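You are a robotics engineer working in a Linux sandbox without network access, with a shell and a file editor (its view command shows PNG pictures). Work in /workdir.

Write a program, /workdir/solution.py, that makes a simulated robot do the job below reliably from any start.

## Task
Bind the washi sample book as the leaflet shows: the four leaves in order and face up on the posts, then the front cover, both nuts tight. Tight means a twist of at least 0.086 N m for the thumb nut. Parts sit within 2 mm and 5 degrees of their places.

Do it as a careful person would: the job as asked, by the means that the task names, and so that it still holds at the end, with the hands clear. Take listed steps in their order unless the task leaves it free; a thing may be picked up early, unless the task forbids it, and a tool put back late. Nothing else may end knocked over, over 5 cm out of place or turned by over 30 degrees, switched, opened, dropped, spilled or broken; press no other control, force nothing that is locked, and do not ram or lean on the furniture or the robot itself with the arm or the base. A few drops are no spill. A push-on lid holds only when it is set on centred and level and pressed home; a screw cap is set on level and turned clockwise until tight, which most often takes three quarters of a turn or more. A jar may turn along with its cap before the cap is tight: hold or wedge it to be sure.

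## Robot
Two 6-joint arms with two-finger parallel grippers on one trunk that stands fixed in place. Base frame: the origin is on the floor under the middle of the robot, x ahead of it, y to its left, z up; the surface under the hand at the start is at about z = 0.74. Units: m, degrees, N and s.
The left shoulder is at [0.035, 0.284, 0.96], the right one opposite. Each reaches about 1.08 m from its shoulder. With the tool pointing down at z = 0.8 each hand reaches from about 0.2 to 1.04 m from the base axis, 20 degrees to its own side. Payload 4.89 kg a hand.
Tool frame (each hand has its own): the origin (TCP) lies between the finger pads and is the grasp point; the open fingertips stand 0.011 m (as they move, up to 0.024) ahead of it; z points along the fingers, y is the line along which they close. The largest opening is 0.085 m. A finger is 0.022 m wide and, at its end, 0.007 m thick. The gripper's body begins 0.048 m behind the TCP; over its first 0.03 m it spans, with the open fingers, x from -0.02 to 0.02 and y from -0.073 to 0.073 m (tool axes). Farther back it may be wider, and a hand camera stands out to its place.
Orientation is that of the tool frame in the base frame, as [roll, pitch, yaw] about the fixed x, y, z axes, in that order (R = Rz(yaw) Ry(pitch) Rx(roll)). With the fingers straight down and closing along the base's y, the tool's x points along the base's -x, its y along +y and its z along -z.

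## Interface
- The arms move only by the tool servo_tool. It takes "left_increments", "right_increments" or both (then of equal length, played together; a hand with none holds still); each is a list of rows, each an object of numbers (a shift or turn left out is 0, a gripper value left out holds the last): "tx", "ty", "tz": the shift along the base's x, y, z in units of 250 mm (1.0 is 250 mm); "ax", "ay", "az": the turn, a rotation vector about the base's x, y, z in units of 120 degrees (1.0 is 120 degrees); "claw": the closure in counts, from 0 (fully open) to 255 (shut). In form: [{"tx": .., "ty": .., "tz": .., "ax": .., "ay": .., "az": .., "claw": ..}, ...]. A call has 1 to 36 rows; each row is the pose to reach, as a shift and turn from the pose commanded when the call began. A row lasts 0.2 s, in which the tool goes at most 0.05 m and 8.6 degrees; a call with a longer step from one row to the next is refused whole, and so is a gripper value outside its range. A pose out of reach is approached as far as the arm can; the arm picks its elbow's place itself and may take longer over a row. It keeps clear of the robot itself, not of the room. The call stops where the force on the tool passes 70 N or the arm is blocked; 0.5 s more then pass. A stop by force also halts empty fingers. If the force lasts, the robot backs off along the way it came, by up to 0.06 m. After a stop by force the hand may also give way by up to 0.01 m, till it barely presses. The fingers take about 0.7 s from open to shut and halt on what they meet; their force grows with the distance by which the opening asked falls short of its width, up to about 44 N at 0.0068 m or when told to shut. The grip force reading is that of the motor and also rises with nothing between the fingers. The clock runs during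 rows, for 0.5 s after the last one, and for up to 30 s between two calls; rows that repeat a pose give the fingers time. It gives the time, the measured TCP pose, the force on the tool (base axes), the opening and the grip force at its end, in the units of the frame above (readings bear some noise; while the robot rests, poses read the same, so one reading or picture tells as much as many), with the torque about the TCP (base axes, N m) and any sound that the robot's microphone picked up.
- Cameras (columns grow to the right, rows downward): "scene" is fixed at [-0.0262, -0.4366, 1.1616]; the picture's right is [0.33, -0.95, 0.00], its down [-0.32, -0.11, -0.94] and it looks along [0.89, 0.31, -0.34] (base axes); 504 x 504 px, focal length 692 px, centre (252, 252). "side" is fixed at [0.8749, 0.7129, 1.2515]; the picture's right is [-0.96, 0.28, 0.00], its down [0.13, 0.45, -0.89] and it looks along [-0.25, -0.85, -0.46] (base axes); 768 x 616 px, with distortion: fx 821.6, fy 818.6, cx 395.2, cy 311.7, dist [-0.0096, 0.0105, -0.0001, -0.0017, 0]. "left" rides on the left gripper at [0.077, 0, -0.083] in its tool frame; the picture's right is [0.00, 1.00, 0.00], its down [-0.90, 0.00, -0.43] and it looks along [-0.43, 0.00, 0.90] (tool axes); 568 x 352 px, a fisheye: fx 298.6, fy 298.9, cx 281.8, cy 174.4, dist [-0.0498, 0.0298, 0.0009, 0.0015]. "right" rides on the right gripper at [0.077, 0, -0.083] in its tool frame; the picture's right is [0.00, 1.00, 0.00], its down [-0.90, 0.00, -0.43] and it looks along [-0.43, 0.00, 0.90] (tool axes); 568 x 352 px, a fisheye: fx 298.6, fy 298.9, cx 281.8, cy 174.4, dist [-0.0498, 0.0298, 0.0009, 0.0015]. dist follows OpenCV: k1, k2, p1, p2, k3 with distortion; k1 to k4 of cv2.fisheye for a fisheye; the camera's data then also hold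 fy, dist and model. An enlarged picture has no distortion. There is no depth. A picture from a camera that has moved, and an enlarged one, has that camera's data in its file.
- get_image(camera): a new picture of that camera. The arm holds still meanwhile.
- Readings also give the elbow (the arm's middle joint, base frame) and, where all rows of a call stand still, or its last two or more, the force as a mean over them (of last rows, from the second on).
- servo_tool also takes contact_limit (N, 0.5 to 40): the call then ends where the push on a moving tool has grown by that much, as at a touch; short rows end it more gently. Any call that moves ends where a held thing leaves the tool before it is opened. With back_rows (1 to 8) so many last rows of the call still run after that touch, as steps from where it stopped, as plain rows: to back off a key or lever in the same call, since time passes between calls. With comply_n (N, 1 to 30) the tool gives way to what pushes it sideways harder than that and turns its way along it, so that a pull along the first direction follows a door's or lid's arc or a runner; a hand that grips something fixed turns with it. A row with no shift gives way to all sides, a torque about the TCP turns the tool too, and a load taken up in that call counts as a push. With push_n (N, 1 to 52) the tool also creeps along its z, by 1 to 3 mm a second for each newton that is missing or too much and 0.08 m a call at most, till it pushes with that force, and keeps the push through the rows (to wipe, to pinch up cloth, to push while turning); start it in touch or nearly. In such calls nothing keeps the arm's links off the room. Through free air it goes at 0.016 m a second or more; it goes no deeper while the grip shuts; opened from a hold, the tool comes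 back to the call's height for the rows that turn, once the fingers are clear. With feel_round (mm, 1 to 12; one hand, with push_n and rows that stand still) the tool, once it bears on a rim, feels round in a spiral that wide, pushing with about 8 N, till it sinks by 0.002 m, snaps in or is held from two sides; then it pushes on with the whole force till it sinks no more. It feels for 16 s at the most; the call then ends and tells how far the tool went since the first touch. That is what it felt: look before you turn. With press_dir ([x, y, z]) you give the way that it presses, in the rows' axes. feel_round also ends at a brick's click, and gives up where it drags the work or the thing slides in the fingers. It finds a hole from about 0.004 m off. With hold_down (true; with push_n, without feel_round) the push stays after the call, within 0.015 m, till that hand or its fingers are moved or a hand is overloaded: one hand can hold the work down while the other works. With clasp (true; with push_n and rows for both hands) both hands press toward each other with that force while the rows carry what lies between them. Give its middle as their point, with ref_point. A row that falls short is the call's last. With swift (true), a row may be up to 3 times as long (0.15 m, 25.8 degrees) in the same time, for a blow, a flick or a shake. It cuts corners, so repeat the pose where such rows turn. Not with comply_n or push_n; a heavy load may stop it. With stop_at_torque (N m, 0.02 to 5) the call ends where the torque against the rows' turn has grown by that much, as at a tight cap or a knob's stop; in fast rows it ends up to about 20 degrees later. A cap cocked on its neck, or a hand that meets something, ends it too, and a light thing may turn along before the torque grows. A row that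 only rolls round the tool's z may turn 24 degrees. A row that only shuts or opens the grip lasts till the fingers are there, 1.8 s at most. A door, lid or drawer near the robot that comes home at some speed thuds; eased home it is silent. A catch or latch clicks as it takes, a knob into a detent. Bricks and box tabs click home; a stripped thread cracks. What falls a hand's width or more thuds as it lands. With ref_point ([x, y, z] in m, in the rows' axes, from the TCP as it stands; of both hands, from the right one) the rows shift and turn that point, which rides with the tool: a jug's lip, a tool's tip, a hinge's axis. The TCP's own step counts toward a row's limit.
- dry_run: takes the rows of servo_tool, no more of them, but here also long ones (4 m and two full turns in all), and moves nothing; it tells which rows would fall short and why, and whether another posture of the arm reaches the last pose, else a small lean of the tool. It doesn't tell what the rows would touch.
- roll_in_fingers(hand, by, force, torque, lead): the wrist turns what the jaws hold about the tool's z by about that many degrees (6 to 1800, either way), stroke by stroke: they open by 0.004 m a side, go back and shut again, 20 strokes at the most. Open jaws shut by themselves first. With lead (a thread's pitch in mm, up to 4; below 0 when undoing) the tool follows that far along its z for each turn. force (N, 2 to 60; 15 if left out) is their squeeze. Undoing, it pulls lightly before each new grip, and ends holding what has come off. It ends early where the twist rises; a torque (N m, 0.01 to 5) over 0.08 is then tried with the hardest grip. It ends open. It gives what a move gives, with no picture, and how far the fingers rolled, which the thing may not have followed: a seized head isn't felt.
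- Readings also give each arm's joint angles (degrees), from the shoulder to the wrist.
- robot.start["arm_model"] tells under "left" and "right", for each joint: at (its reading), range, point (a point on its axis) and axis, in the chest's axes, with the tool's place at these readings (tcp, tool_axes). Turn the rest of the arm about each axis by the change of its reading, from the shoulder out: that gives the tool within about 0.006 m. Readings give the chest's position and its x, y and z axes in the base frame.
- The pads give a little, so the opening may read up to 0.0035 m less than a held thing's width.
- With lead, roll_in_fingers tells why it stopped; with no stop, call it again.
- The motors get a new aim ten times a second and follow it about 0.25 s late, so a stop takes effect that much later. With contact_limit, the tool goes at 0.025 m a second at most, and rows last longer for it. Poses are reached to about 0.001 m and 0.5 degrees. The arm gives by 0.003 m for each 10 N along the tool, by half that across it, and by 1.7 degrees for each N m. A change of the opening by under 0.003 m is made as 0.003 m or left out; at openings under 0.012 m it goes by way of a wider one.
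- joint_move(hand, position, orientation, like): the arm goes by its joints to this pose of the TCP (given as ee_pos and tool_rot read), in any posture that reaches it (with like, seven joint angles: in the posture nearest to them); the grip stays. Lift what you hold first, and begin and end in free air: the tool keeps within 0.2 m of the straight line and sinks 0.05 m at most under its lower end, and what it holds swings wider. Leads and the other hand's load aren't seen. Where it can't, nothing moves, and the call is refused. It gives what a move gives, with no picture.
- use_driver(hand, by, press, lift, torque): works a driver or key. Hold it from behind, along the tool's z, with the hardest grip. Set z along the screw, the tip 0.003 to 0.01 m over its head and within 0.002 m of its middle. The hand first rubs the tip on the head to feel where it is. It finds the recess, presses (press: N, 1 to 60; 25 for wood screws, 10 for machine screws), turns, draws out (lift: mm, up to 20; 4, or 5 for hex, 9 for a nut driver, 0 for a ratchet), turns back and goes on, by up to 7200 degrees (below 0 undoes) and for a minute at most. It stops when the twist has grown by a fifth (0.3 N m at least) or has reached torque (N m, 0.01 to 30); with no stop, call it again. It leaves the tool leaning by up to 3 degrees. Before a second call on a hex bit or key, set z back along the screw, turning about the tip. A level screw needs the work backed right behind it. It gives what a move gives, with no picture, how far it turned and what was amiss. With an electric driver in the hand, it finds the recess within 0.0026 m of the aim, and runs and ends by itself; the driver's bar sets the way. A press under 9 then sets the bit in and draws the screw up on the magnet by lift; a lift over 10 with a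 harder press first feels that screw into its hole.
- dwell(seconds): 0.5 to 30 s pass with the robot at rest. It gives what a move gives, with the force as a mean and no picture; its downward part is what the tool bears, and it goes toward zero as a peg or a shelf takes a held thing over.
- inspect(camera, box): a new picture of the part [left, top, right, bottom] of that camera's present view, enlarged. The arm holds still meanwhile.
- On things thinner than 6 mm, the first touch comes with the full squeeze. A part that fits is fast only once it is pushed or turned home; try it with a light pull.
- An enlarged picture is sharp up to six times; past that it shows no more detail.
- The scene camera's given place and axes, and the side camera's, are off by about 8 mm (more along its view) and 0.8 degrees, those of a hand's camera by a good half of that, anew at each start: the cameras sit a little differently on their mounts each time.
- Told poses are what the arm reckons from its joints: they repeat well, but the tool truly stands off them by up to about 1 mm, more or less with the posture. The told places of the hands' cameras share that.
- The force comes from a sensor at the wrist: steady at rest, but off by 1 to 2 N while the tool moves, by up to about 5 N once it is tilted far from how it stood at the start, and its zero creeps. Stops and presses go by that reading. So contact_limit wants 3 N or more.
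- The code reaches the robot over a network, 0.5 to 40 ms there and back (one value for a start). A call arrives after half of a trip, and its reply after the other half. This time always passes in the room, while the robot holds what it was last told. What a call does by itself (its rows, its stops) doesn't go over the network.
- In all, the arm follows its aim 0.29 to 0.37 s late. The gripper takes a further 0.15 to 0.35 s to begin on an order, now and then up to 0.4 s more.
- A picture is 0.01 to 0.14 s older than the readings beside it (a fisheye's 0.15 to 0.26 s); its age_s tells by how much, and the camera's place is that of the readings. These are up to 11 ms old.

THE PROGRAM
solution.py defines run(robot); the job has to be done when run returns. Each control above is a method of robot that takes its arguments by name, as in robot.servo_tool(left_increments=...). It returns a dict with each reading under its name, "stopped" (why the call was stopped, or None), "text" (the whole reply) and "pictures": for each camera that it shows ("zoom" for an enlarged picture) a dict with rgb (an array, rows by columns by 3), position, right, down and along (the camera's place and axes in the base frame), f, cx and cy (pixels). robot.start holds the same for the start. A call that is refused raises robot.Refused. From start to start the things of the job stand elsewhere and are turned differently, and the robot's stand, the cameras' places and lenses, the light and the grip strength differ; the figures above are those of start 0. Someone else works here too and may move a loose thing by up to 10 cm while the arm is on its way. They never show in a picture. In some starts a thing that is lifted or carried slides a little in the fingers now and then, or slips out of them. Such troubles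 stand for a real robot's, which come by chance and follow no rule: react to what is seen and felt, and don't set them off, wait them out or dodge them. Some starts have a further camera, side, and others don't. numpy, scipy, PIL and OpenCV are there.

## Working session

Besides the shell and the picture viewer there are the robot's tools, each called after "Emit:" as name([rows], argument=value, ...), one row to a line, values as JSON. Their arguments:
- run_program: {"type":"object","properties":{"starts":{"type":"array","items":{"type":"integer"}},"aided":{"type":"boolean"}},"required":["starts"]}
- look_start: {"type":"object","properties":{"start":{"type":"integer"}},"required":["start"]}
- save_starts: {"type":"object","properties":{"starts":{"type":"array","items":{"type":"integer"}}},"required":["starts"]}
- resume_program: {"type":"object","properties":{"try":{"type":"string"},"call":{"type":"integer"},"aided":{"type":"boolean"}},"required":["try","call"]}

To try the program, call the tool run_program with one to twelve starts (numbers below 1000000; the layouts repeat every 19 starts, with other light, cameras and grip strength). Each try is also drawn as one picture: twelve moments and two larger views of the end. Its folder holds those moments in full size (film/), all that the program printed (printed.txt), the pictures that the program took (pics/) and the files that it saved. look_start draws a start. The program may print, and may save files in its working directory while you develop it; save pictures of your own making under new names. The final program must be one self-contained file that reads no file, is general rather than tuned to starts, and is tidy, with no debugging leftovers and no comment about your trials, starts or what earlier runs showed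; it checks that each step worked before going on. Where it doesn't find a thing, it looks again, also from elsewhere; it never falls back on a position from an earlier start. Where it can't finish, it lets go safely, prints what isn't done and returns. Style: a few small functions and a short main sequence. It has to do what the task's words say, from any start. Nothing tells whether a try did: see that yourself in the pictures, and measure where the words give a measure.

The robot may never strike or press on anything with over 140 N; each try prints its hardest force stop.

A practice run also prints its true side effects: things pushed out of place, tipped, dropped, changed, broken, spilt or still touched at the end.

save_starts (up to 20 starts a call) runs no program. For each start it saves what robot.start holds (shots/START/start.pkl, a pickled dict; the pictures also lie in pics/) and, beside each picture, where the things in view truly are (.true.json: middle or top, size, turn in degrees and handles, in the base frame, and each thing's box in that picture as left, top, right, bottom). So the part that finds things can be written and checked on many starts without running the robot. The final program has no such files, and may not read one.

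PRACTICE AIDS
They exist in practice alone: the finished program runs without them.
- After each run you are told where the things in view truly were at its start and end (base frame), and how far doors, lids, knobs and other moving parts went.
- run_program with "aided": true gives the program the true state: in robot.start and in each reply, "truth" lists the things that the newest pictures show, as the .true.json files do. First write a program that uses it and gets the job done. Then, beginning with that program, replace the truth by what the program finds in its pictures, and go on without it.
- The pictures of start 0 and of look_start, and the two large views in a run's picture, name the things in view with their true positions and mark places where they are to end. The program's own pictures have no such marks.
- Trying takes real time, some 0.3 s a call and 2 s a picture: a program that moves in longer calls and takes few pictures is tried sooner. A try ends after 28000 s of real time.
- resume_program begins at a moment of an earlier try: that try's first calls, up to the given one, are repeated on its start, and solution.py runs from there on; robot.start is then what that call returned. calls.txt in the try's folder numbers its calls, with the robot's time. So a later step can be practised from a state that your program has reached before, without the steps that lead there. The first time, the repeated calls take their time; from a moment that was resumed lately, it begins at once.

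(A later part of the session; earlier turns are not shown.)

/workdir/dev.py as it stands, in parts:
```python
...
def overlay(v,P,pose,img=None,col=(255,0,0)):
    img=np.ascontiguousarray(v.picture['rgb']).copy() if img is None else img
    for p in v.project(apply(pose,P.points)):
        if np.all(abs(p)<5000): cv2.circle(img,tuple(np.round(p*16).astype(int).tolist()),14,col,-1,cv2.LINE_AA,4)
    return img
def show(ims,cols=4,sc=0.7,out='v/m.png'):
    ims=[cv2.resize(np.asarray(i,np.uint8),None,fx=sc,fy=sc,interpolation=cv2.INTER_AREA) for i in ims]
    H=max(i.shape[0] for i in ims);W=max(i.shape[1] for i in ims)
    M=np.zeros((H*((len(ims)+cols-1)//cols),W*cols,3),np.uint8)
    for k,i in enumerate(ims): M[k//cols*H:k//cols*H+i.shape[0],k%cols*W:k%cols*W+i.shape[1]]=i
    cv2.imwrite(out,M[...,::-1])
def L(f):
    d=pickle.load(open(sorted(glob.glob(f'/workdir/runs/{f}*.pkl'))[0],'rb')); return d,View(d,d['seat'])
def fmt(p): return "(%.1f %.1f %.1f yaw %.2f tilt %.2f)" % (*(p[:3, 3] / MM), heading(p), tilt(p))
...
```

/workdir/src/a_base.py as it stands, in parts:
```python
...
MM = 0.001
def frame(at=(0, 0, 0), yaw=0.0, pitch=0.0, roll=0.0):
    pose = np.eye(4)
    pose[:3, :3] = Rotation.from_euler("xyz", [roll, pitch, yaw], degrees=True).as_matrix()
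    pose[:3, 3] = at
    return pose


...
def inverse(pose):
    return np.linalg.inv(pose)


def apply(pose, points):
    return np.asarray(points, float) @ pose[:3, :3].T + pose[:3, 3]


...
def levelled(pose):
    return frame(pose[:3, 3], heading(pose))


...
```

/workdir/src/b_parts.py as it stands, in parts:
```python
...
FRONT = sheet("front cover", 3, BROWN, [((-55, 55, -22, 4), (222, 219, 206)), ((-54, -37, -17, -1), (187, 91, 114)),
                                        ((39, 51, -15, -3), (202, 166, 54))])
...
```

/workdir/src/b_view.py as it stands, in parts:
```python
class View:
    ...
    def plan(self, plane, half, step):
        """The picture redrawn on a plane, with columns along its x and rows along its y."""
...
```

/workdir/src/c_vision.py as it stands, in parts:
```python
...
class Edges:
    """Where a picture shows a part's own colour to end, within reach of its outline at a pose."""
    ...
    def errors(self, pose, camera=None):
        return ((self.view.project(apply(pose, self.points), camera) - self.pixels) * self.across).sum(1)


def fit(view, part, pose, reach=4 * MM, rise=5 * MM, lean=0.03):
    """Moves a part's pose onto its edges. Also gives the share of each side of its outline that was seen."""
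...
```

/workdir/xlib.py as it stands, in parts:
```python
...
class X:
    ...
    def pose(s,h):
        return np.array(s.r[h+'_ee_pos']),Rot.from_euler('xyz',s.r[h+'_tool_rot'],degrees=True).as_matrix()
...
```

```bash
cd /workdir && wc -l solution.py src/*.py && grep -v '^spot\|  posts' runs/015_start1/log.txt | cut -c1-210 | head -150
```

```text
  923 solution.py
   52 src/a_base.py
   12 src/a_debug.py
   84 src/b_parts.py
   41 src/b_view.py
  148 src/c_vision.py
  180 src/d_hand.py
  157 src/e_desk.py
  105 src/f_sheets.py
  128 src/g_nuts.py
   16 src/h_main.py
 1846 total
  pic 1 survey left 5.4 land [ 0.1 -0.5 -0.4]
  pic 2 calibrate left 10.7 land [-0.15  0.28 -0.1 ]
  measure back cover (687.7 41.2 749.2 yaw -108.54 tilt 0.33) [1. 1. 1. 1.] like 0.95 True
  pic 3 calibrate left 14.7 land [-0.07  0.04 -0.2 ]
  measure back cover (679.1 47.0 749.2 yaw 71.42 tilt 0.13) [1.  0.9 1.  1. ] like 0.94 True
   STOP left 21.2 stopped in row 17 (left hand): the force on the tool changed by as much as was asked; the commanded pose now l off [-0.27  0.04 23.2 ] F [0.2, 0.4, 0.8] T [-0.07, 0.0, 0.01] gap 0.0181 grip 0.
  pic 4 calibrate left 25.8 land [-0.21 -0.14  0.1 ]
  measure back cover (683.1 44.1 748.9 yaw -108.55 tilt 0.14) [1. 1. 1. 1.] like 0.94 True
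calib left [-2.87 -0.13 -1.04] [ 0.06  0.05 -0.12] (685.0 42.1 749.9 yaw -108.40 tilt 0.00) [0.1  0.19 0.43]
  pic 5 survey right 34.6 land [-0.1  0.1  0.1]
  pic 6 calibrate right 40.0 land [-0.29  0.2   0.1 ]
  measure back cover (689.9 42.6 740.3 yaw -109.08 tilt 0.23) [0.91 1.   0.82 1.  ] like 0.95 True
  pic 7 calibrate right 43.9 land [-0.04 -0.07 -0.3 ]
  measure back cover (679.5 49.1 740.2 yaw 70.93 tilt 0.17) [0.99 0.9  0.86 1.  ] like 0.95 True
   STOP right 50.5 stopped in row 16 (right hand): the force on the tool changed by as much as was asked; the commanded pose now  off [ 0.26  0.03 24.7 ] F [0.0, 0.2, 0.8] T [-0.04, 0.01, 0.02] gap 0.0181 grip 
  pic 8 calibrate right 55.0 land [ 0.06 -0.15 -0.6 ]
  measure back cover (683.0 44.1 740.2 yaw -109.06 tilt 0.00) [0.99 1.   1.   0.96] like 0.96 True
calib right [ -3.14   3.57 -11.28] [ 0.24  0.09 -0.07] (686.4 42.7 751.4 yaw -108.99 tilt 0.00) [0.14 0.23 0.41]
plan blue leaf left 0 0 0.9153528011554205
  pic 9 find_sheet left 67.0 land [-0.59 -0.61 -0.8 ]
  measure blue leaf (858.3 174.2 763.2 yaw -132.89 tilt 0.20) [1.   1.   1.   1.   0.75 1.  ] like 0.91 True
on stack? (-180.2 119.9 11.3 yaw -23.90 tilt 0.00)
gripped blue leaf F [-0.3, 0.2, 0.3] T [-0.03, -0.04, 0.01] gap 0.0500 grip 19.9
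  pic 10 thread_sheet left 78.5 land [-0.5  -0.08 -0.49]
  measure blue leaf (620.7 86.6 783.1 yaw -109.21 tilt 0.32) [0.87 0.84 1.   1.   1.   0.92] like 0.87 True
  measure back cover (685.3 42.5 750.0 yaw -108.42 tilt 0.24) [0.9  0.75 1.   0.57] like 0.86 True
  post [0.35 0.2  0.  ] margin 1.78
  post [ 0.2 -0.1  0. ] margin 2.27
  book (686.4 42.7 751.4 yaw -108.99 tilt 0.00) -> (685.6 42.6 750.0 yaw -108.45 tilt 0.00)
held (0.2 -0.4 16.0 yaw -0.21 tilt 0.20) -> (-0.1 0.5 16.4 yaw -0.19 tilt 0.37)
   aim [ 0.41 -0.3   0.62] yaw 0.26
   aim [ 0.31 -0.3   0.52] yaw 0.26
   STOP left 85.2 stopped in row 5 (left hand): the force on the tool changed by as much as was asked; the commanded pose now li off [-0.18 -0.19 12.18] F [0.2, 1.1, -0.1] T [-0.15, 0.02, 0.02] gap 0.0500 grip 
lowered 1.3 F [0.2, 1.1, -0.1] T [-0.15, 0.02, 0.02] gap 0.0500 grip 19.2
  pic 11 thread_sheet left 89.4 land [-0.26  0.01  0.35]
  measure blue leaf (620.2 85.4 784.4 yaw -108.69 tilt 0.34) [0.86 0.84 1.   1.   1.   0.83] like 0.87 True
  measure back cover (685.1 42.5 750.1 yaw -108.44 tilt 0.26) [0.9  0.75 1.   0.57] like 0.86 True
  post [0.3  0.25 0.  ] margin 1.79
  post [ 0.2  -0.05  0.  ] margin 2.26
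  book (685.6 42.6 750.0 yaw -108.45 tilt 0.00) -> (685.3 42.6 750.1 yaw -108.44 tilt 0.00)
held (-0.1 0.5 16.4 yaw -0.19 tilt 0.37) -> (-0.0 0.8 16.2 yaw -0.11 tilt 0.32)
   aim [ 0.24 -0.04 -0.3 ] yaw 0.25
lowered 14.1 F [0.3, 0.2, 0.1] T [-0.04, 0.07, 0.01] gap 0.0500 grip 19.1
  pic 12 see_bound left 100.9 land [-0.25  0.11  0.22]
  measure blue leaf (685.8 42.6 751.6 yaw -108.54 tilt 0.17) [1.   0.8  0.88 1.   0.75 0.67] like 0.87 True
on stack? (-0.1 0.4 -0.3 yaw -0.10 tilt 0.17)
plan green leaf right 0 0 0.8401046704040191
  pic 13 find_sheet right 111.9 land [-0.69  0.5  -0.7 ]
  measure green leaf (615.3 -189.3 764.6 yaw -138.39 tilt 0.23) [1.   0.98 1.   1.   1.   1.  ] like 0.85 True
on stack? (242.2 7.0 9.2 yaw -29.95 tilt 0.00)
gripped green leaf F [0.2, -0.2, 0.7] T [0.03, 0.04, 0.02] gap 0.0500 grip 18.6
  pic 14 thread_sheet right 123.6 land [-0.16  0.79 -0.69]
  measure green leaf (620.0 86.8 784.7 yaw -108.46 tilt 0.09) [0.86 0.83 1.   1.   1.   1.  ] like 0.83 True
  measure blue leaf (686.7 42.8 754.1 yaw -109.18 tilt 0.38) [0.9  0.91 1.   0.92 0.75 0.75] like 0.89 True
  post [-0.7  -0.05  0.  ] margin 2.27
  post [-0.2  -0.25  0.  ] margin 2.52
  book (685.3 42.6 750.1 yaw -108.44 tilt 0.00) -> (686.2 42.6 752.1 yaw -108.83 tilt 0.00)
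held (13.0 -0.1 15.6 yaw -0.01 tilt 0.00) -> (12.5 0.4 15.6 yaw -0.04 tilt 0.12)
   aim [ 0.23 -0.54  0.27] yaw 0.13
   aim [ 0.23 -0.54  0.17] yaw 0.13
   aim [-0.57  0.26  0.47] yaw 0.13
lowered 11.6 F [-0.3, 0.1, 0.5] T [-0.03, -0.05, 0.02] gap 0.0500 grip 19.2
  pic 15 see_bound right 138.1 land [-0.51  0.62 -0.69]
  measure green leaf (685.8 42.1 756.9 yaw -109.06 tilt 1.10) [0.97 1.   1.   1.   0.42 0.42] like 0.88 True
on stack? (0.6 -0.1 1.5 yaw -0.23 tilt 1.10)
plan yellow leaf left 0 6 1.293587313413708
  pic 16 find_sheet left 150.7 land [-0.58 -0.01  0.47]
  measure yellow leaf (921.9 110.5 762.4 yaw -136.84 tilt 0.19) [1.   0.98 0.79 1.   0.83 0.92] like 0.87 True
on stack? (-140.4 201.1 6.5 yaw -28.00 tilt 0.00)
gripped yellow leaf F [-0.2, 0.6, 0.2] T [-0.08, -0.01, 0.01] gap 0.0500 grip 19.1
  pic 17 thread_sheet left 162.4 land [-0.09 -0.07  0.06]
  measure yellow leaf (620.4 85.6 782.9 yaw -108.87 tilt 4.00) [0.88 0.77 1.   1.   0.92 0.25] like 0.87 True
  measure green leaf (684.4 41.7 754.6 yaw -108.55 tilt 0.08) [0.9  0.69 1.   0.58 0.75 0.67] like 0.82 True
  post [0.75 0.6  0.  ] margin 1.68
  post [0.8  0.55 0.  ] margin 2.09
  book (686.2 42.6 752.1 yaw -108.83 tilt 0.00) -> (685.2 42.3 750.6 yaw -108.51 tilt 0.00)
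held (-13.7 -0.8 19.5 yaw 0.04 tilt 6.20) -> (-13.2 0.3 20.6 yaw -0.13 tilt 10.10)
   aim [ 0.32  0.03 -0.12] yaw 0.24
lowered 10.1 F [-0.1, 0.5, 0.3] T [-0.08, -0.02, 0.02] gap 0.0500 grip 18.4
  pic 18 see_bound left 173.6 land [-0.41 -0.18  0.15]
  measure yellow leaf (685.5 42.9 756.2 yaw -108.45 tilt 0.12) [1.   1.   0.67 1.   0.75 0.5 ] like 0.91 True
on stack? (-0.7 0.0 0.3 yaw 0.05 tilt 0.12)
plan pink leaf left 0 0 0.8151461682004372
  pic 19 find_sheet left 178.7 land [-0.53 -0.17  0.2 ]
  measure pink leaf (794.8 237.8 763.2 yaw -131.79 tilt 0.03) [1.   1.   1.   1.   0.92 1.  ] like 0.87 True
on stack? (-220.1 41.9 5.3 yaw -23.29 tilt 0.00)
gripped pink leaf F [0.2, 0.2, 0.5] T [-0.03, 0.03, 0.01] gap 0.0500 grip 18.9
  pic 20 thread_sheet left 189.9 land [-0.66  0.33 -0.05]
  measure pink leaf (618.7 86.1 783.8 yaw -108.63 tilt 0.34) [0.87 0.91 1.   1.   1.   0.83] like 0.84 True
  measure yellow leaf (685.7 43.4 756.2 yaw -108.31 tilt 0.55) [0.91 0.77 1.   0.67 0.5  0.5 ] like 0.88 True
  post [ 0.25 -0.4   0.  ] margin 1.85
  post [-0.35 -0.55  0.  ] margin 2.39
  book (685.2 42.3 750.6 yaw -108.51 tilt 0.00) -> (685.7 43.1 750.2 yaw -108.64 tilt 0.00)
held (0.1 -0.8 16.3 yaw -0.31 tilt 0.22) -> (-0.2 0.4 16.4 yaw -0.37 tilt 0.17)
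   aim [ 0.53  0.14 -0.18] yaw -0.00
   aim [ 0.43  0.24 -0.28] yaw -0.00
   STOP left 196.9 stopped in row 7 (left hand): the force on the tool changed by as much as was asked; the commanded pose now li off [-0.56  0.03  7.24] F [0.4, 0.5, -0.3] T [-0.06, 0.05, 0.01] gap 0.0500 grip
lowered 1.4 F [0.4, 0.5, -0.3] T [-0.06, 0.05, 0.01] gap 0.0500 grip 19.4
  pic 21 thread_sheet left 201.1 land [-0.25 -0.05  0.52]
  measure pink leaf (620.5 86.1 784.5 yaw -108.64 tilt 0.32) [0.87 0.83 1.   1.   0.92 0.83] like 0.82 True
  measure yellow leaf (685.6 43.6 756.5 yaw -108.27 tilt 0.28) [0.91 0.75 1.   0.67 0.58 0.42] like 0.88 True
  post [-0.15 -0.6   0.  ] margin 1.89
  post [-0.2 -0.6  0. ] margin 2.39
  book (685.7 43.1 750.2 yaw -108.64 tilt 0.00) -> (685.4 43.0 750.5 yaw -108.30 tilt 0.00)
held (-0.2 0.4 16.4 yaw -0.37 tilt 0.17) -> (-0.1 0.7 16.3 yaw -0.36 tilt 0.20)
   aim [ 0.38 -0.2  -0.56] yaw 0.34
lowered 8.2 F [0.2, 0.7, 0.1] T [-0.09, 0.04, 0.0] gap 0.0500 grip 19.3
  pic 22 see_bound left 212.0 land [-0.43  0.32  0.32]
  measure pink leaf (685.7 43.2 758.1 yaw -108.28 tilt 0.09) [1.   1.   1.   1.   0.75 0.5 ] like 0.87 True
on stack? (-0.3 0.2 0.2 yaw 0.02 tilt 0.09)
plan front cover left 0 0 0.7817564751690657
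  pic 23 find_sheet left 216.9 land [-0.64  0.22  0.1 ]
  measure front cover (550.6 -126.0 763.6 yaw -132.83 tilt 0.21) [0.93 0.9  1.   1.   1.   0.92] like 0.86 True
on stack? (202.7 -74.9 2.7 yaw -24.53 tilt 0.00)
gripped front cover F [0.0, 0.7, 0.5] T [-0.09, 0.02, 0.02] gap 0.0500 grip 19.3
  pic 24 thread_sheet left 228.2 land [-0.56  0.03  0.8 ]
  measure front cover (619.5 85.8 784.4 yaw -108.45 tilt 0.26) [0.87 0.88 1.   1.   1.   1.  ] like 0.85 True
  measure pink leaf (686.0 43.3 758.5 yaw -108.27 tilt 0.02) [0.99 0.8  1.   0.62 0.75 0.58] like 0.81 True
  post [-0.6  -0.65  0.  ] margin 1.85
  post [-0.5 -0.4  0. ] margin 2.18
  book (685.4 43.0 750.5 yaw -108.30 tilt 0.00) -> (685.4 42.8 750.5 yaw -108.26 tilt 0.00)
held (-0.6 -0.2 16.6 yaw -0.17 tilt 0.10) -> (-0.7 0.3 16.9 yaw -0.15 tilt 0.16)
   aim [ 0.51 -0.22 -0.46] yaw 0.29
   aim [-0.19  0.48 -0.46] yaw 0.29
   aim [ 0.61 -0.12 -0.46] yaw 0.29
lowered 8.1 F [-0.1, 0.6, 0.5] T [-0.08, -0.01, 0.01] gap 0.0500 grip 18.9
  pic 25 see_bound left 242.4 land [-0.02  0.03  0.9 ]
  measure front cover (686.2 43.5 760.4 yaw -108.40 tilt 0.06) [1.   0.91 1.   1.   0.5  0.83] like 0.84 True
on stack? (-0.9 0.5 -0.5 yaw -0.14 tilt 0.06)
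  pic 26 pick_nut left 248.0 land [-0.39 -0.22  0.5 ]
  nut (458.5 -87.1 757.9 yaw 0.00 tilt 0.00) -> (457.6 -86.2 759.3 yaw -0.00 tilt 0.45) [0.96 1.  ]
gripped thumb nut F [0.2, 0.4, 0.4] T [-0.04, 0.04, 0.0] gap 0.0175 grip 18.9
  pic 27 set_nut left 259.9 land [-0.14 -0.29  0.4 ]
  measure front cover (685.3 44.0 761.8 yaw -108.77 tilt 3.67) [1.   0.9  0.38 0.46 0.42 0.25] like 0.82 True
RECOVER
  pic 28 check_book left 275.3 land [-0.14  0.21  0.5 ]
  measure front cover (685.0 43.9 761.8 yaw -108.59 tilt 3.67) [1.   0.94 0.38 0.42 0.33 0.33] like 0.82 True
  pic 29 survey left 278.4 land [-0.4 -0.1  0.3]
  pic 30 check_book left 283.2 land [-0.44  0.12  0.1 ]
  measure front cover (685.2 43.5 762.1 yaw -108.63 tilt 3.81) [1.   0.97 0.29 0.46 0.17 0.33] like 0.82 True
  pic 31 survey right 291.4 land [-0.7  0.8 -1.3]
  pic 32 survey left 299.6 land [-0.7 -0.5  0.4]
  pic 33 check_book left 305.1 land [-0.22 -0.04  0.5 ]
  measure front cover (685.0 44.0 762.0 yaw -108.64 tilt 3.70) [1.   0.88 0.33 0.42 0.33 0.33] like 0.82 True
  pic 34 survey right 314.3 land [-0.2  0.9 -0.9]
  pic 35 check_book left 324.1 land [-0.32 -0.34  1.  ]
  measure front cover (685.2 44.1 762.2 yaw -108.64 tilt 3.74) [1.   0.93 0.5  0.38 0.33 0.33] like 0.83 True
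  pic 36 survey left 327.2 land [-0.5  0.1  0.9]
  pic 37 check_book left 332.6 land [-0.45 -0.48  0.7 ]
  measure front cover (685.0 43.9 762.0 yaw -108.67 tilt 3.77) [1.   1.   0.42 0.46 0.33 0.33] like 0.83 True
```

View /workdir/runs/015_start1/film.png

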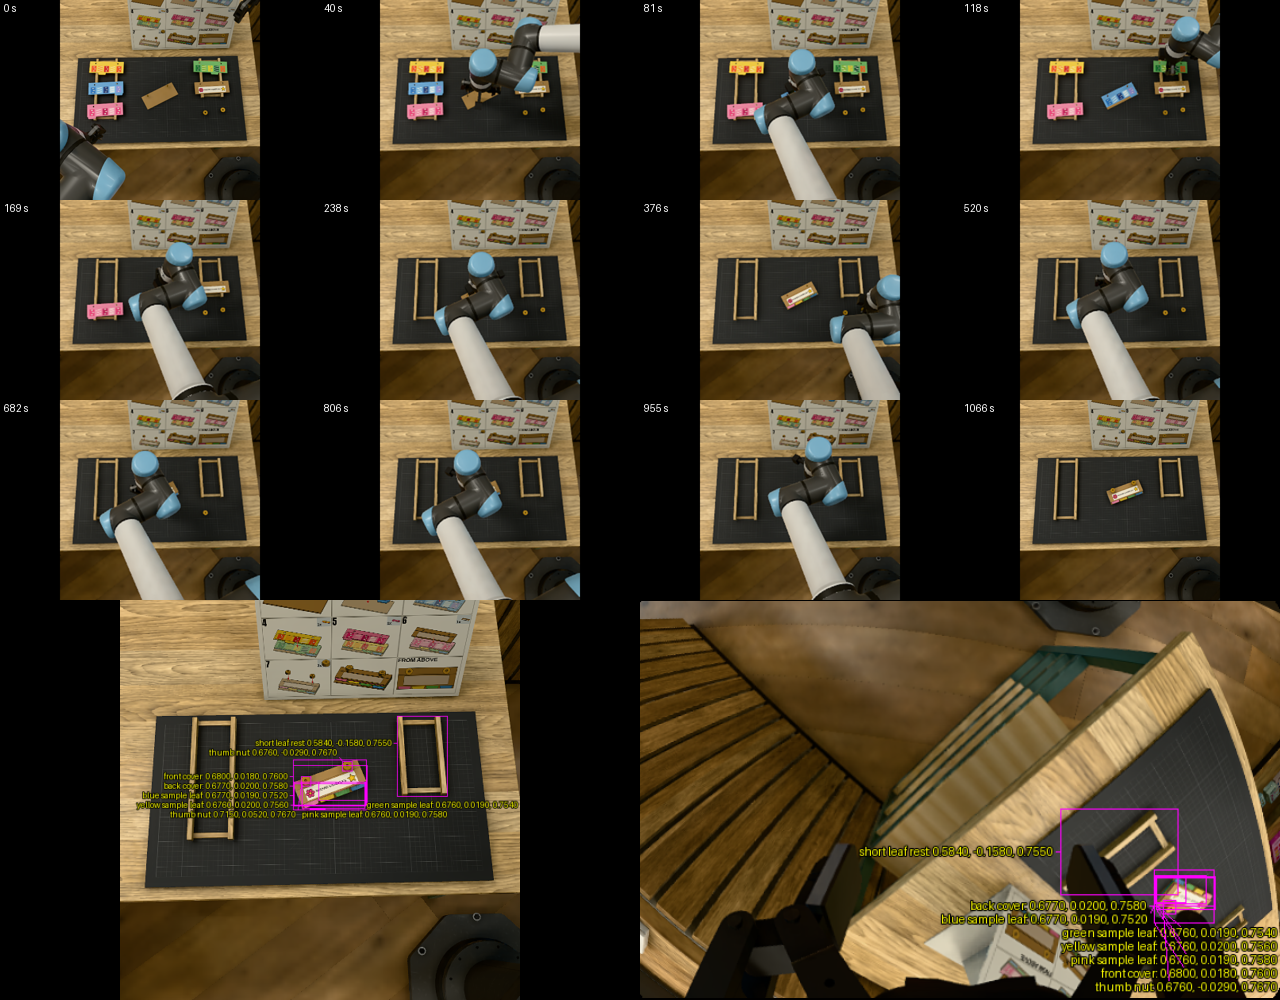

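```bash
cd /workdir && grep -v '^spot\|  posts' runs/015_start1/log.txt | cut -c1-190 | tail -n +151 | grep -v 'check_book\|survey\|measure front\|pressed\|  pic.*look_at' | sed 's/stopped in row/row/; s/the commanded pose.*off/off/' | head -150
```

```text
  pic 40 pick_nut left 355.1 land [-0.16  0.09  0.3 ]
  nut (456.4 -88.1 757.9 yaw 0.00 tilt 0.00) -> (456.2 -88.8 759.3 yaw -0.00 tilt 0.53) [0.96 1.  ]
gripped thumb nut F [0.2, 0.2, 0.2] T [-0.03, 0.05, 0.01] gap 0.0181 grip 18.8
  pic 41 set_nut left 367.1 land [-0.54 -0.09  0.4 ]
RECOVER
  pic 54 pick_nut left 465.8 land [-0.01  0.33  0.6 ]
  nut (501.1 -29.2 757.9 yaw 0.00 tilt 0.00) -> (501.5 -28.8 759.4 yaw 0.00 tilt 0.26) [1. 1.]
gripped thumb nut F [0.7, 0.3, 0.2] T [-0.03, 0.11, 0.02] gap 0.0181 grip 19.3
  pic 55 set_nut left 477.3 land [-0.54 -0.09  0.8 ]
RECOVER
  post [-0.35 -0.55  0.  ] margin 1.87
  post [ 1.05 -0.8   0.  ] margin 1.33
  book (685.4 42.8 750.5 yaw -108.26 tilt 0.00) -> (684.7 43.7 751.0 yaw -109.05 tilt 0.00)
  pic 61 pick_nut left 524.2 land [-0.33  0.04  0.7 ]
  nut (456.0 -88.6 757.9 yaw 0.00 tilt 0.00) -> (455.9 -88.2 759.1 yaw -0.00 tilt 0.45) [0.94 1.  ]
gripped thumb nut F [0.5, 1.0, -0.5] T [-0.14, 0.07, 0.02] gap 0.0175 grip 19.0
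  pic 62 set_nut left 535.3 land [-0.7  -0.37  0.5 ]
RECOVER
  post [-0.15 -0.35  0.  ] margin 1.76
  post [-0.75  0.2   0.  ] margin 1.68
  book (684.7 43.7 751.0 yaw -109.05 tilt 0.00) -> (684.9 43.0 750.9 yaw -108.13 tilt 0.00)
  pic 76 pick_nut left 636.4 land [-0.42 -0.46  0.6 ]
  nut (454.8 -90.7 757.9 yaw 0.00 tilt 0.00) -> (454.3 -91.4 759.0 yaw 0.00 tilt 0.53) [0.96 1.  ]
gripped thumb nut F [0.7, 1.1, -0.2] T [-0.15, 0.1, 0.01] gap 0.0181 grip 18.4
  pic 77 set_nut left 647.5 land [ 0.18 -0.26  0.1 ]
  post [-1.55 -1.3   0.  ] margin 2.65
  post [-1.1   2.45  0.  ] margin 1.33
  book (684.9 43.0 750.9 yaw -108.13 tilt 0.00) -> (685.7 44.4 750.5 yaw -109.37 tilt 0.00)
  pic 78 set_nut left 649.9 land [-0.31 -0.51  0.97]
  nut (730.7 76.1 786.5 yaw 161.61 tilt 0.10) -> (731.4 74.6 785.9 yaw 161.61 tilt 0.14) [0.83 1.  ]
  post [-1.1 -1.2  0. ] margin 3.06
held (-1.3 -1.0 18.8 yaw -0.37 tilt 0.32)
   aim [ 0.2   0.32 -1.  ] yaw -0.00
   STOP left 653.6 row 9 (left hand): the force on the tool changed by as much as was asked; off [-0.04 -0.4   2.7 ] F [0.7, 0.5, 0.1] T [-0.07, 0.1, 0.0
set sunk 2.80 [-0.01 -0.45] F [0.7, 0.5, 0.1] T [-0.07, 0.1, 0.01] gap 0.0181 grip 18.6
  nut (714.6 79.9 776.7 yaw 161.87 tilt 0.00) -> (715.4 79.5 777.5 yaw 161.85 tilt 0.56) [0.92 1.  ]
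nut over seat 5.60 seated False proofs 0
  turned 305 False (716.2 78.8 794.1 yaw 13.20 tilt 0.00) F [2.2, 0.5, 6.4] T [-0.12, 0.0, 0.04] gap 0.0181 grip 18.3
  nut (715.4 79.5 777.5 yaw 161.85 tilt 0.00) -> (715.3 77.3 776.7 yaw 161.86 tilt 0.29) [0.92 1.  ]
nut over seat 4.83 seated False proofs 0
  turned 305 False (715.8 76.9 792.5 yaw 13.00 tilt 0.22) F [-0.9, 0.8, 4.8] T [-0.09, 0.02, 0.03] gap 0.0175 grip 19.2
  nut (715.3 77.3 776.7 yaw 161.86 tilt 0.00) -> (715.6 75.4 776.2 yaw 161.85 tilt 0.61) [0.85 1.  ]
nut over seat 4.35 seated False proofs 0
  turned 305 False (716.1 74.9 791.9 yaw 12.80 tilt 0.10) F [0.8, -1.1, 5.5] T [-0.06, -0.05, 0.04] gap 0.0173 grip 20.2
  nut (715.6 75.4 776.2 yaw 161.85 tilt 0.00) -> (715.3 73.4 775.7 yaw 161.87 tilt 0.66) [0.88 1.  ]
nut over seat 3.83 seated False proofs 0
  turned 305 False (715.9 72.8 791.2 yaw 12.60 tilt 0.00) F [0.9, -1.0, 5.1] T [-0.12, 0.02, 0.04] gap 0.0173 grip 19.5
  nut (715.3 73.4 775.7 yaw 161.87 tilt 0.00) -> (715.2 71.5 775.2 yaw 161.91 tilt 0.85) [0.96 1.  ]
nut over seat 3.29 seated False proofs 0
  turned 305 False (715.7 70.9 790.3 yaw 12.50 tilt 0.14) F [2.8, 0.5, 5.0] T [-0.11, 0.01, 0.03] gap 0.0173 grip 18.5
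  nut (715.2 71.5 775.2 yaw 161.91 tilt 0.00) -> (714.8 69.3 774.7 yaw 161.91 tilt 0.74) [0.81 0.94]
nut over seat 2.84 seated False proofs 0
  turned 305 False (715.6 68.6 790.8 yaw 12.40 tilt 0.10) F [1.8, 0.8, 7.1] T [-0.07, -0.02, 0.02] gap 0.0173 grip 19.1
  nut (714.8 69.3 774.7 yaw 161.91 tilt 0.00) -> (714.8 67.1 773.7 yaw 161.97 tilt 0.71) [0.9  0.94]
nut over seat 1.82 seated False proofs 0
  turned 305 False (715.7 66.8 789.6 yaw 12.30 tilt 0.22) F [2.5, 0.4, 5.0] T [-0.04, -0.04, 0.04] gap 0.0173 grip 18.8
  nut (714.8 67.1 773.7 yaw 161.97 tilt 0.00) -> (715.1 65.0 772.6 yaw 161.97 tilt 0.60) [0.88 1.  ]
nut over seat 0.74 seated False proofs 0
   STOP left 818.0 row 5 (left hand): the torque grew by the amount asked; off [-0.47 -0.99  3.84] F [-0.1, 0.6, 0.8] T [-0.12, -0.03, -
  turned 32 True (714.6 64.0 789.1 yaw -74.80 tilt 0.32) F [-0.1, 0.6, 0.8] T [-0.12, -0.03, -0.02] gap 0.0173 grip 19.2
  nut (715.1 65.0 772.6 yaw 161.97 tilt 0.00) -> (714.5 63.9 773.1 yaw 161.96 tilt 0.77) [0.94 1.  ]
nut over seat 1.15 seated True proofs 0
   STOP left 831.1 row 8 (left hand): the torque grew by the amount asked; off [ 0.04 -0.37  6.85] F [0.8, 0.5, 0.9] T [-0.06, 0.05, -0.
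  turned 20 True (714.5 63.5 790.6 yaw -62.20 tilt 0.10) F [0.8, 0.5, 0.9] T [-0.06, 0.05, -0.05] gap 0.0175 grip 33.9
  nut (714.5 63.9 773.1 yaw 161.96 tilt 0.00) -> (714.0 63.4 773.0 yaw 161.96 tilt 0.54) [0.88 1.  ]
nut over seat 1.09 seated True proofs 1
   STOP left 842.4 row 7 (left hand): the torque grew by the amount asked; off [ 0.24 -0.67  4.71] F [0.2, 0.5, 1.2] T [-0.09, 0.1, -0.0
  turned 16 True (714.2 62.7 788.4 yaw -59.50 tilt 0.30) F [0.2, 0.5, 1.2] T [-0.09, 0.1, -0.06] gap 0.0173 grip 33.5
  nut (714.0 63.4 773.0 yaw 161.96 tilt 0.00) -> (713.0 63.2 772.7 yaw 161.95 tilt 0.35) [0.88 1.  ]
nut over seat 0.78 seated True proofs 2
  pic 91 pick_nut left 859.6 land [ 0.32 -0.52 -0.3 ]
  nut (500.8 -30.2 757.9 yaw 0.00 tilt 0.00) -> (500.2 -29.4 759.4 yaw -0.01 tilt 0.48) [0.96 1.  ]
gripped thumb nut F [-0.1, 0.1, -0.4] T [-0.02, -0.01, 0.03] gap 0.0181 grip 18.7
  pic 92 set_nut left 870.5 land [ 0.21 -0.08 -0.3 ]
  post [ 1.6 -0.1  0. ] margin 2.47
  post [-0.75  2.2   0.  ] margin 1.66
  book (685.7 44.4 750.5 yaw -109.37 tilt 0.00) -> (679.5 27.5 750.7 yaw -111.06 tilt 0.00)
  pic 93 set_nut left 873.1 land [-0.04  0.13 -0.12]
  nut (693.4 -25.6 785.6 yaw 160.91 tilt 0.36) -> (692.8 -26.1 784.7 yaw 160.89 tilt 0.54) [0.85 1.  ]
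  post [0.8  0.15 0.  ] margin 2.43
held (0.3 -1.0 18.2 yaw 0.87 tilt 0.24)
   aim [-0.06  0.45 -0.11] yaw -0.50
   STOP left 876.7 row 9 (left hand): the force on the tool changed by as much as was asked; off [ 0.17 -0.17  2.4 ] F [-0.1, 0.4, 0.4] T [-0.01, -0.05, 
set sunk 3.09 [ 0.17 -0.32] F [-0.1, 0.4, 0.4] T [-0.01, -0.05, 0.02] gap 0.0181 grip 18.6
  nut (679.3 -20.4 776.6 yaw 161.13 tilt 0.00) -> (680.0 -21.3 777.5 yaw 161.16 tilt 0.66) [0.92 1.  ]
nut over seat 5.55 seated False proofs 0
  turned 305 False (679.9 -20.7 792.6 yaw 5.20 tilt 0.64) F [-2.6, 2.8, 5.5] T [-0.05, 0.07, 0.04] gap 0.0181 grip 19.2
  nut (680.0 -21.3 777.5 yaw 161.16 tilt 0.00) -> (679.2 -22.2 777.1 yaw 161.18 tilt 0.70) [0.83 1.  ]
nut over seat 5.15 seated False proofs 0
  turned 305 False (679.7 -22.0 792.3 yaw 5.10 tilt 0.22) F [-1.5, 1.3, 4.3] T [-0.07, -0.03, 0.03] gap 0.0173 grip 18.8
  nut (679.2 -22.2 777.1 yaw 161.18 tilt 0.00) -> (678.6 -23.2 776.0 yaw 161.19 tilt 0.62) [0.88 1.  ]
nut over seat 4.11 seated False proofs 0
  turned 305 False (678.5 -23.1 791.3 yaw 5.00 tilt 0.30) F [-2.0, 1.4, 6.3] T [-0.06, 0.04, 0.03] gap 0.0173 grip 19.4
  nut (678.6 -23.2 776.0 yaw 161.19 tilt 0.00) -> (677.8 -23.9 775.5 yaw 161.19 tilt 0.45) [0.85 1.  ]
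nut over seat 3.61 seated False proofs 0
  turned 305 False (678.4 -23.6 790.7 yaw 4.90 tilt 0.32) F [-1.5, 0.7, 4.3] T [0.0, -0.03, 0.01] gap 0.0173 grip 19.0
  nut (677.8 -23.9 775.5 yaw 161.19 tilt 0.00) -> (677.7 -25.1 775.1 yaw 161.18 tilt 0.82) [0.81 1.  ]
nut over seat 3.23 seated False proofs 0
  turned 305 False (678.5 -25.2 790.2 yaw 5.20 tilt 0.36) F [2.7, 0.3, 3.6] T [-0.1, -0.02, 0.02] gap 0.0173 grip 19.0
  nut (677.7 -25.1 775.1 yaw 161.18 tilt 0.00) -> (677.7 -26.6 774.1 yaw 161.20 tilt 0.70) [0.88 0.97]
nut over seat 2.24 seated False proofs 0
  turned 305 False (678.1 -26.5 789.1 yaw 4.80 tilt 0.41) F [-1.3, 1.5, 4.9] T [-0.03, 0.03, 0.02] gap 0.0173 grip 19.1
  nut (677.7 -26.6 774.1 yaw 161.20 tilt 0.00) -> (677.5 -27.8 773.8 yaw 161.18 tilt 0.63) [0.83 1.  ]
nut over seat 1.89 seated False proofs 0
  turned 305 False (678.5 -28.1 788.6 yaw 4.80 tilt 0.00) F [1.5, -0.6, 3.5] T [-0.2, -0.02, 0.04] gap 0.0173 grip 19.1
  nut (677.5 -27.8 773.8 yaw 161.18 tilt 0.00) -> (677.5 -29.5 773.0 yaw 161.18 tilt 0.80) [0.85 1.  ]
nut over seat 1.09 seated False proofs 0
   STOP left 1031.6 row 5 (left hand): the torque grew by the amount asked; off [-0.69 -0.19  4.19] F [0.2, 0.4, 1.3] T [-0.07, 0.0, -0.
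  turned 37 True (676.8 -29.7 789.8 yaw -87.20 tilt 0.10) F [0.2, 0.4, 1.3] T [-0.07, 0.0, -0.01] gap 0.0173 grip 19.3
  nut (677.5 -29.5 773.0 yaw 161.18 tilt 0.00) -> (676.8 -29.9 772.7 yaw 161.21 tilt 0.56) [0.96 1.  ]
nut over seat 0.81 seated True proofs 0
   STOP left 1044.8 row 9 (left hand): the torque grew by the amount asked; off [ 0.38 -0.67  6.09] F [-0.5, 0.9, 1.7] T [-0.11, 0.07, -
  turned 22 True (677.2 -30.6 789.5 yaw -72.40 tilt 0.20) F [-0.5, 0.9, 1.7] T [-0.11, 0.07, -0.07] gap 0.0173 grip 33.8
  nut (676.8 -29.9 772.7 yaw 161.21 tilt 0.00) -> (676.1 -30.0 772.4 yaw 161.21 tilt 0.28) [0.9 1. ]
nut over seat 0.45 seated True proofs 1
   STOP left 1054.9 row 3 (left hand): the torque grew by the amount asked; off [0.19 0.1  6.15] F [-0.4, 0.6, 1.5] T [-0.08, 0.03, -0.0
  turned 3 True (676.3 -29.9 789.2 yaw -53.90 tilt 0.14) F [-0.4, 0.6, 1.5] T [-0.08, 0.03, -0.06] gap 0.0181 grip 33.6
  nut (676.1 -30.0 772.4 yaw 161.21 tilt 0.00) -> (675.6 -30.6 772.8 yaw 161.21 tilt 0.68) [0.9 1. ]
nut over seat 0.92 seated True proofs 2
```

```bash
cd /workdir && cat > t6.py <<'E'
from dev import *
ims=[]
for n in ('p027','p077','p092'):
    d,v=L('015_start1/'+n)
    g=frame((.6858,.0432,d['mat']+.014),-108.4) if n!='p092' else frame((.6795,.0275,d['mat']+.014),-111)
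    p,sh=fit(v,FRONT,g); print(fmt(p),sh, apply(inverse(g),v.pose[:3,3])/MM)
    ims.append(overlay(v,FRONT,p))
for n in ('p078','p093','p080'):
    d,v=L('015_start1/'+n); ims.append(d['rgb'])
show(ims,3,0.9)
E
python3 t6.py; grep 'look_at_nut' runs/015_start1/log.txt
```

```text
(685.3 44.0 761.8 yaw -108.77 tilt 3.67) [1.   0.9  0.33 0.46 0.42 0.25] [  4.28 -33.93 133.79]
(685.7 44.4 761.6 yaw -109.36 tilt 2.94) [1.   0.62 0.38 1.   0.33 0.67] [  4.72 -34.3  133.99]
(679.5 27.5 761.7 yaw -111.06 tilt 3.29) [0.86 0.97 0.42 0.54 0.   0.42] [-13.41 -33.08 133.7 ]
  pic 79 look_at_nut left 659.5 land [-0.35 -0.41 -0.33]
  pic 80 look_at_nut left 679.0 land [-0.07 -0.25  0.2 ]
  pic 81 look_at_nut left 700.1 land [ 0.04 -0.39  0.17]
  pic 82 look_at_nut left 724.0 land [-0.08  0.12  0.05]
  pic 83 look_at_nut left 748.1 land [-0.41 -0.39  0.07]
  pic 84 look_at_nut left 772.4 land [-0.08 -0.12 -0.19]
  pic 85 look_at_nut left 792.5 land [-0.26 -0.71 -0.04]
  pic 86 look_at_nut left 811.4 land [-0.46 -0.72 -0.42]
  pic 87 look_at_nut left 823.0 land [ 0.43 -0.29 -0.34]
  pic 88 look_at_nut left 835.8 land [ 0.44  0.03 -0.25]
  pic 89 look_at_nut left 847.2 land [ 0.24 -0.17 -0.59]
  pic 94 look_at_nut left 883.0 land [-0.15 -0.25  0.27]
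  pic 95 look_at_nut left 902.1 land [ 0.52  0.36 -0.05]
  pic 96 look_at_nut left 921.2 land [ 0.21 -0.15  0.55]
  pic 97 look_at_nut left 941.1 land [-0.13  0.09 -0.01]
  pic 98 look_at_nut left 961.6 land [0.55 0.21 0.19]
  pic 99 look_at_nut left 981.1 land [ 0.12  0.45 -0.23]
  pic 100 look_at_nut left 1002.6 land [ 0.24 -0.05  0.26]
  pic 101 look_at_nut left 1025.7 land [0.27 0.17 0.11]
  pic 102 look_at_nut left 1036.5 land [ 0.51  0.51 -0.09]
  pic 103 look_at_nut left 1049.5 land [-0.22  0.13  0.09]
  pic 104 look_at_nut left 1060.0 land [ 0.39 -0.    0.15]
```

View /workdir/v/m.png

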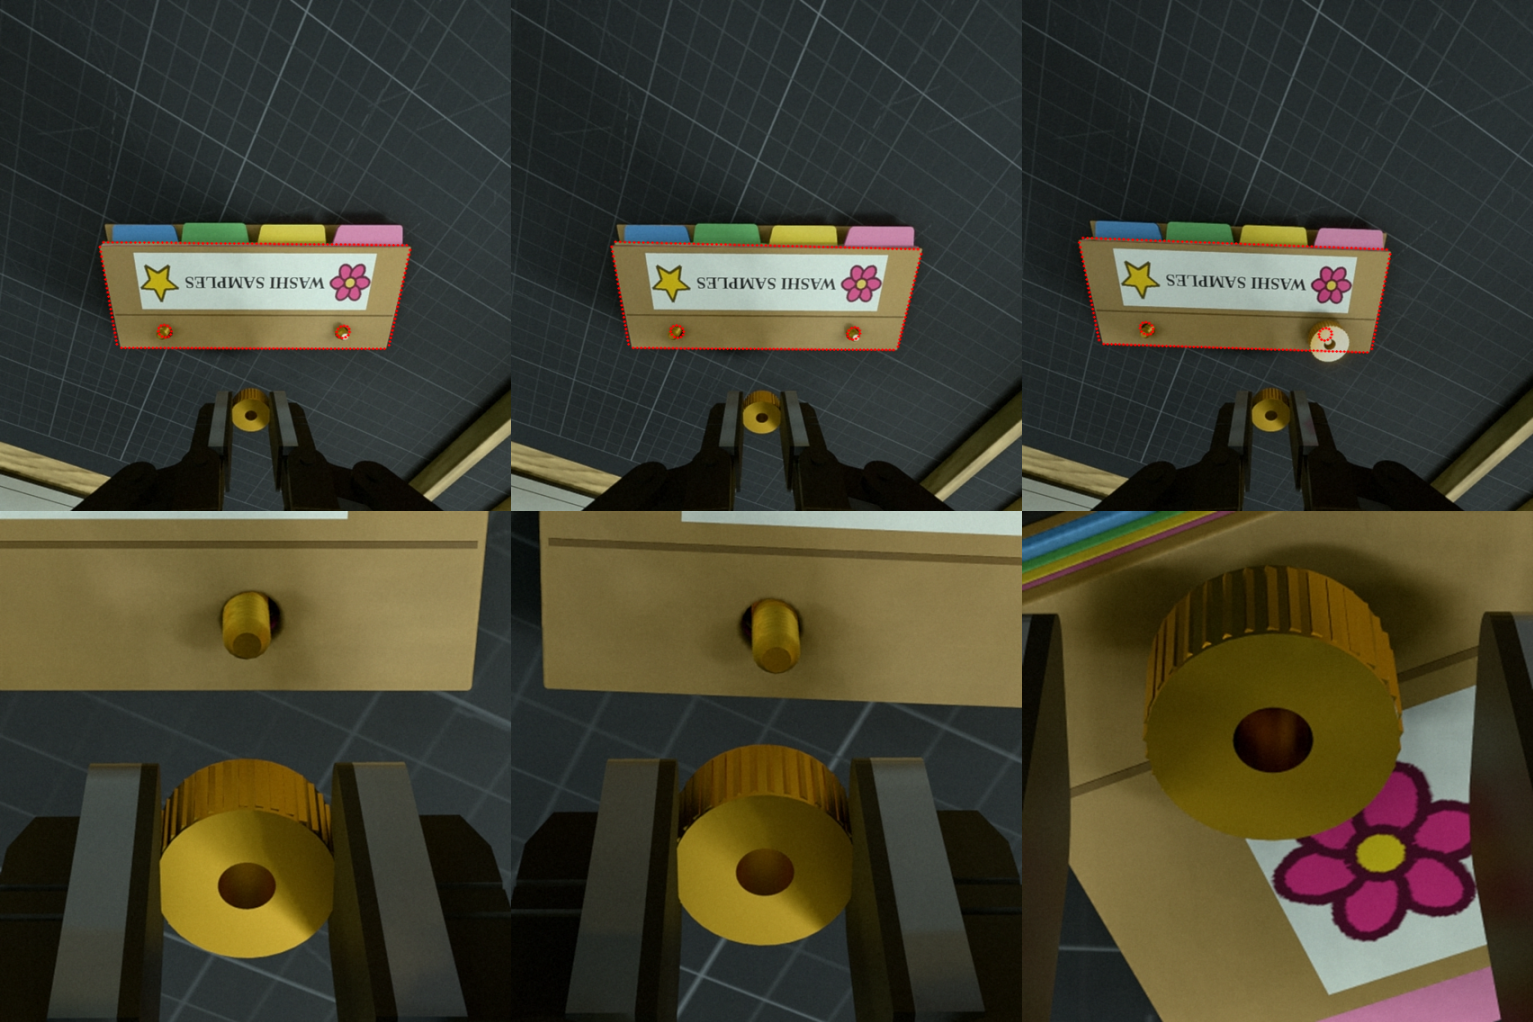

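```bash
cd /workdir && cat > t6.py <<'E'
from dev import *
ims=[]
d,v=L('015_start1/p027')
g=frame((.6858,.0432,d['mat']+.014),-108.4)
for kw in (dict(),dict(lean=1e-6),dict(lean=1e-6,rise=1e-6)):
    p,sh=fit(v,FRONT,g,**kw); print(fmt(p),sh)
p=levelled(p)
st=0.12*MM
i=np.clip(v.plan(p,80*MM,st),0,255).astype(np.uint8); n=len(i)
for q in FRONT.points: cv2.circle(i,(int(n//2+q[0]/st),int(n//2+q[1]/st)),1,(255,0,0),-1)
e=Edges(v,FRONT,p,2*MM); er=e.errors(p)/e.gain/MM
for s in range(6): print(s,np.round(np.percentile(er[e.side==s],[10,50,90]),2))
show([i[n//2-320:n//2+280]],1,1)
E
python3 t6.py
```

```text
(685.3 44.0 761.8 yaw -108.77 tilt 3.67) [1.   0.9  0.33 0.46 0.42 0.25]
(686.3 43.2 760.6 yaw -108.41 tilt 0.00) [1.   0.45 1.   1.   0.42 0.42]
(686.1 43.2 760.9 yaw -108.37 tilt 0.00) [1.   0.22 1.   1.   0.58 0.42]
0 [-0.13  0.01  0.05]
1 [-1.39 -1.11 -0.64]
2 [0.09 0.12 0.13]
3 [0.12 0.14 0.15]
4 [0.11 0.27 1.17]
5 [-0.72  0.23  1.59]
```

View /workdir/v/m.png

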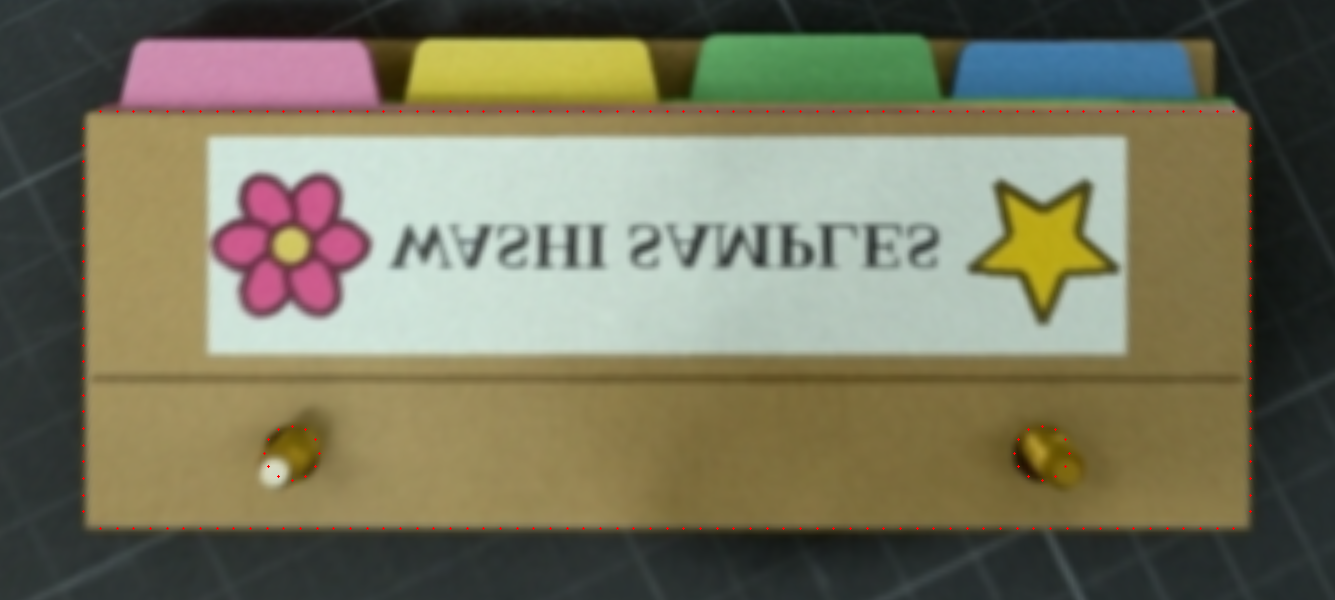

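```bash
cd /workdir && cat > t6.py <<'E'
from dev import *
ims=[]
def grid(v,T,half=18*MM,st=0.07*MM):
    i=np.clip(v.plan(T,half,st)*1.3,0,255).astype(np.uint8); n=len(i)
    for k in (-15,-9,0,9,15):
        p=int(round(n//2+k*MM/st)); cv2.line(i,(0,p),(n,p),(255,0,0),1)
    cv2.line(i,(n//2,0),(n//2,n),(255,0,0),1)
    return i
for n in ('015_start1/p078','015_start1/p093','015_start1/p080','008_start1/p006','015_start1/p027'):
    d,v=L(n); ims.append(grid(v,d['tool']@frame((0,0,.018))))
d,v=L('015_start1/p010'); i=grid(v,d['tool']@frame((0,0,.016)),36*MM,0.14*MM); n=len(i)
for k in (-25,25): cv2.line(i,(0,int(n//2+k/.14)),(n,int(n//2+k/.14)),(0,255,0),1)
ims.append(i)
show(ims,3,1)
E
python3 t6.py
```

```text
(no output)
```

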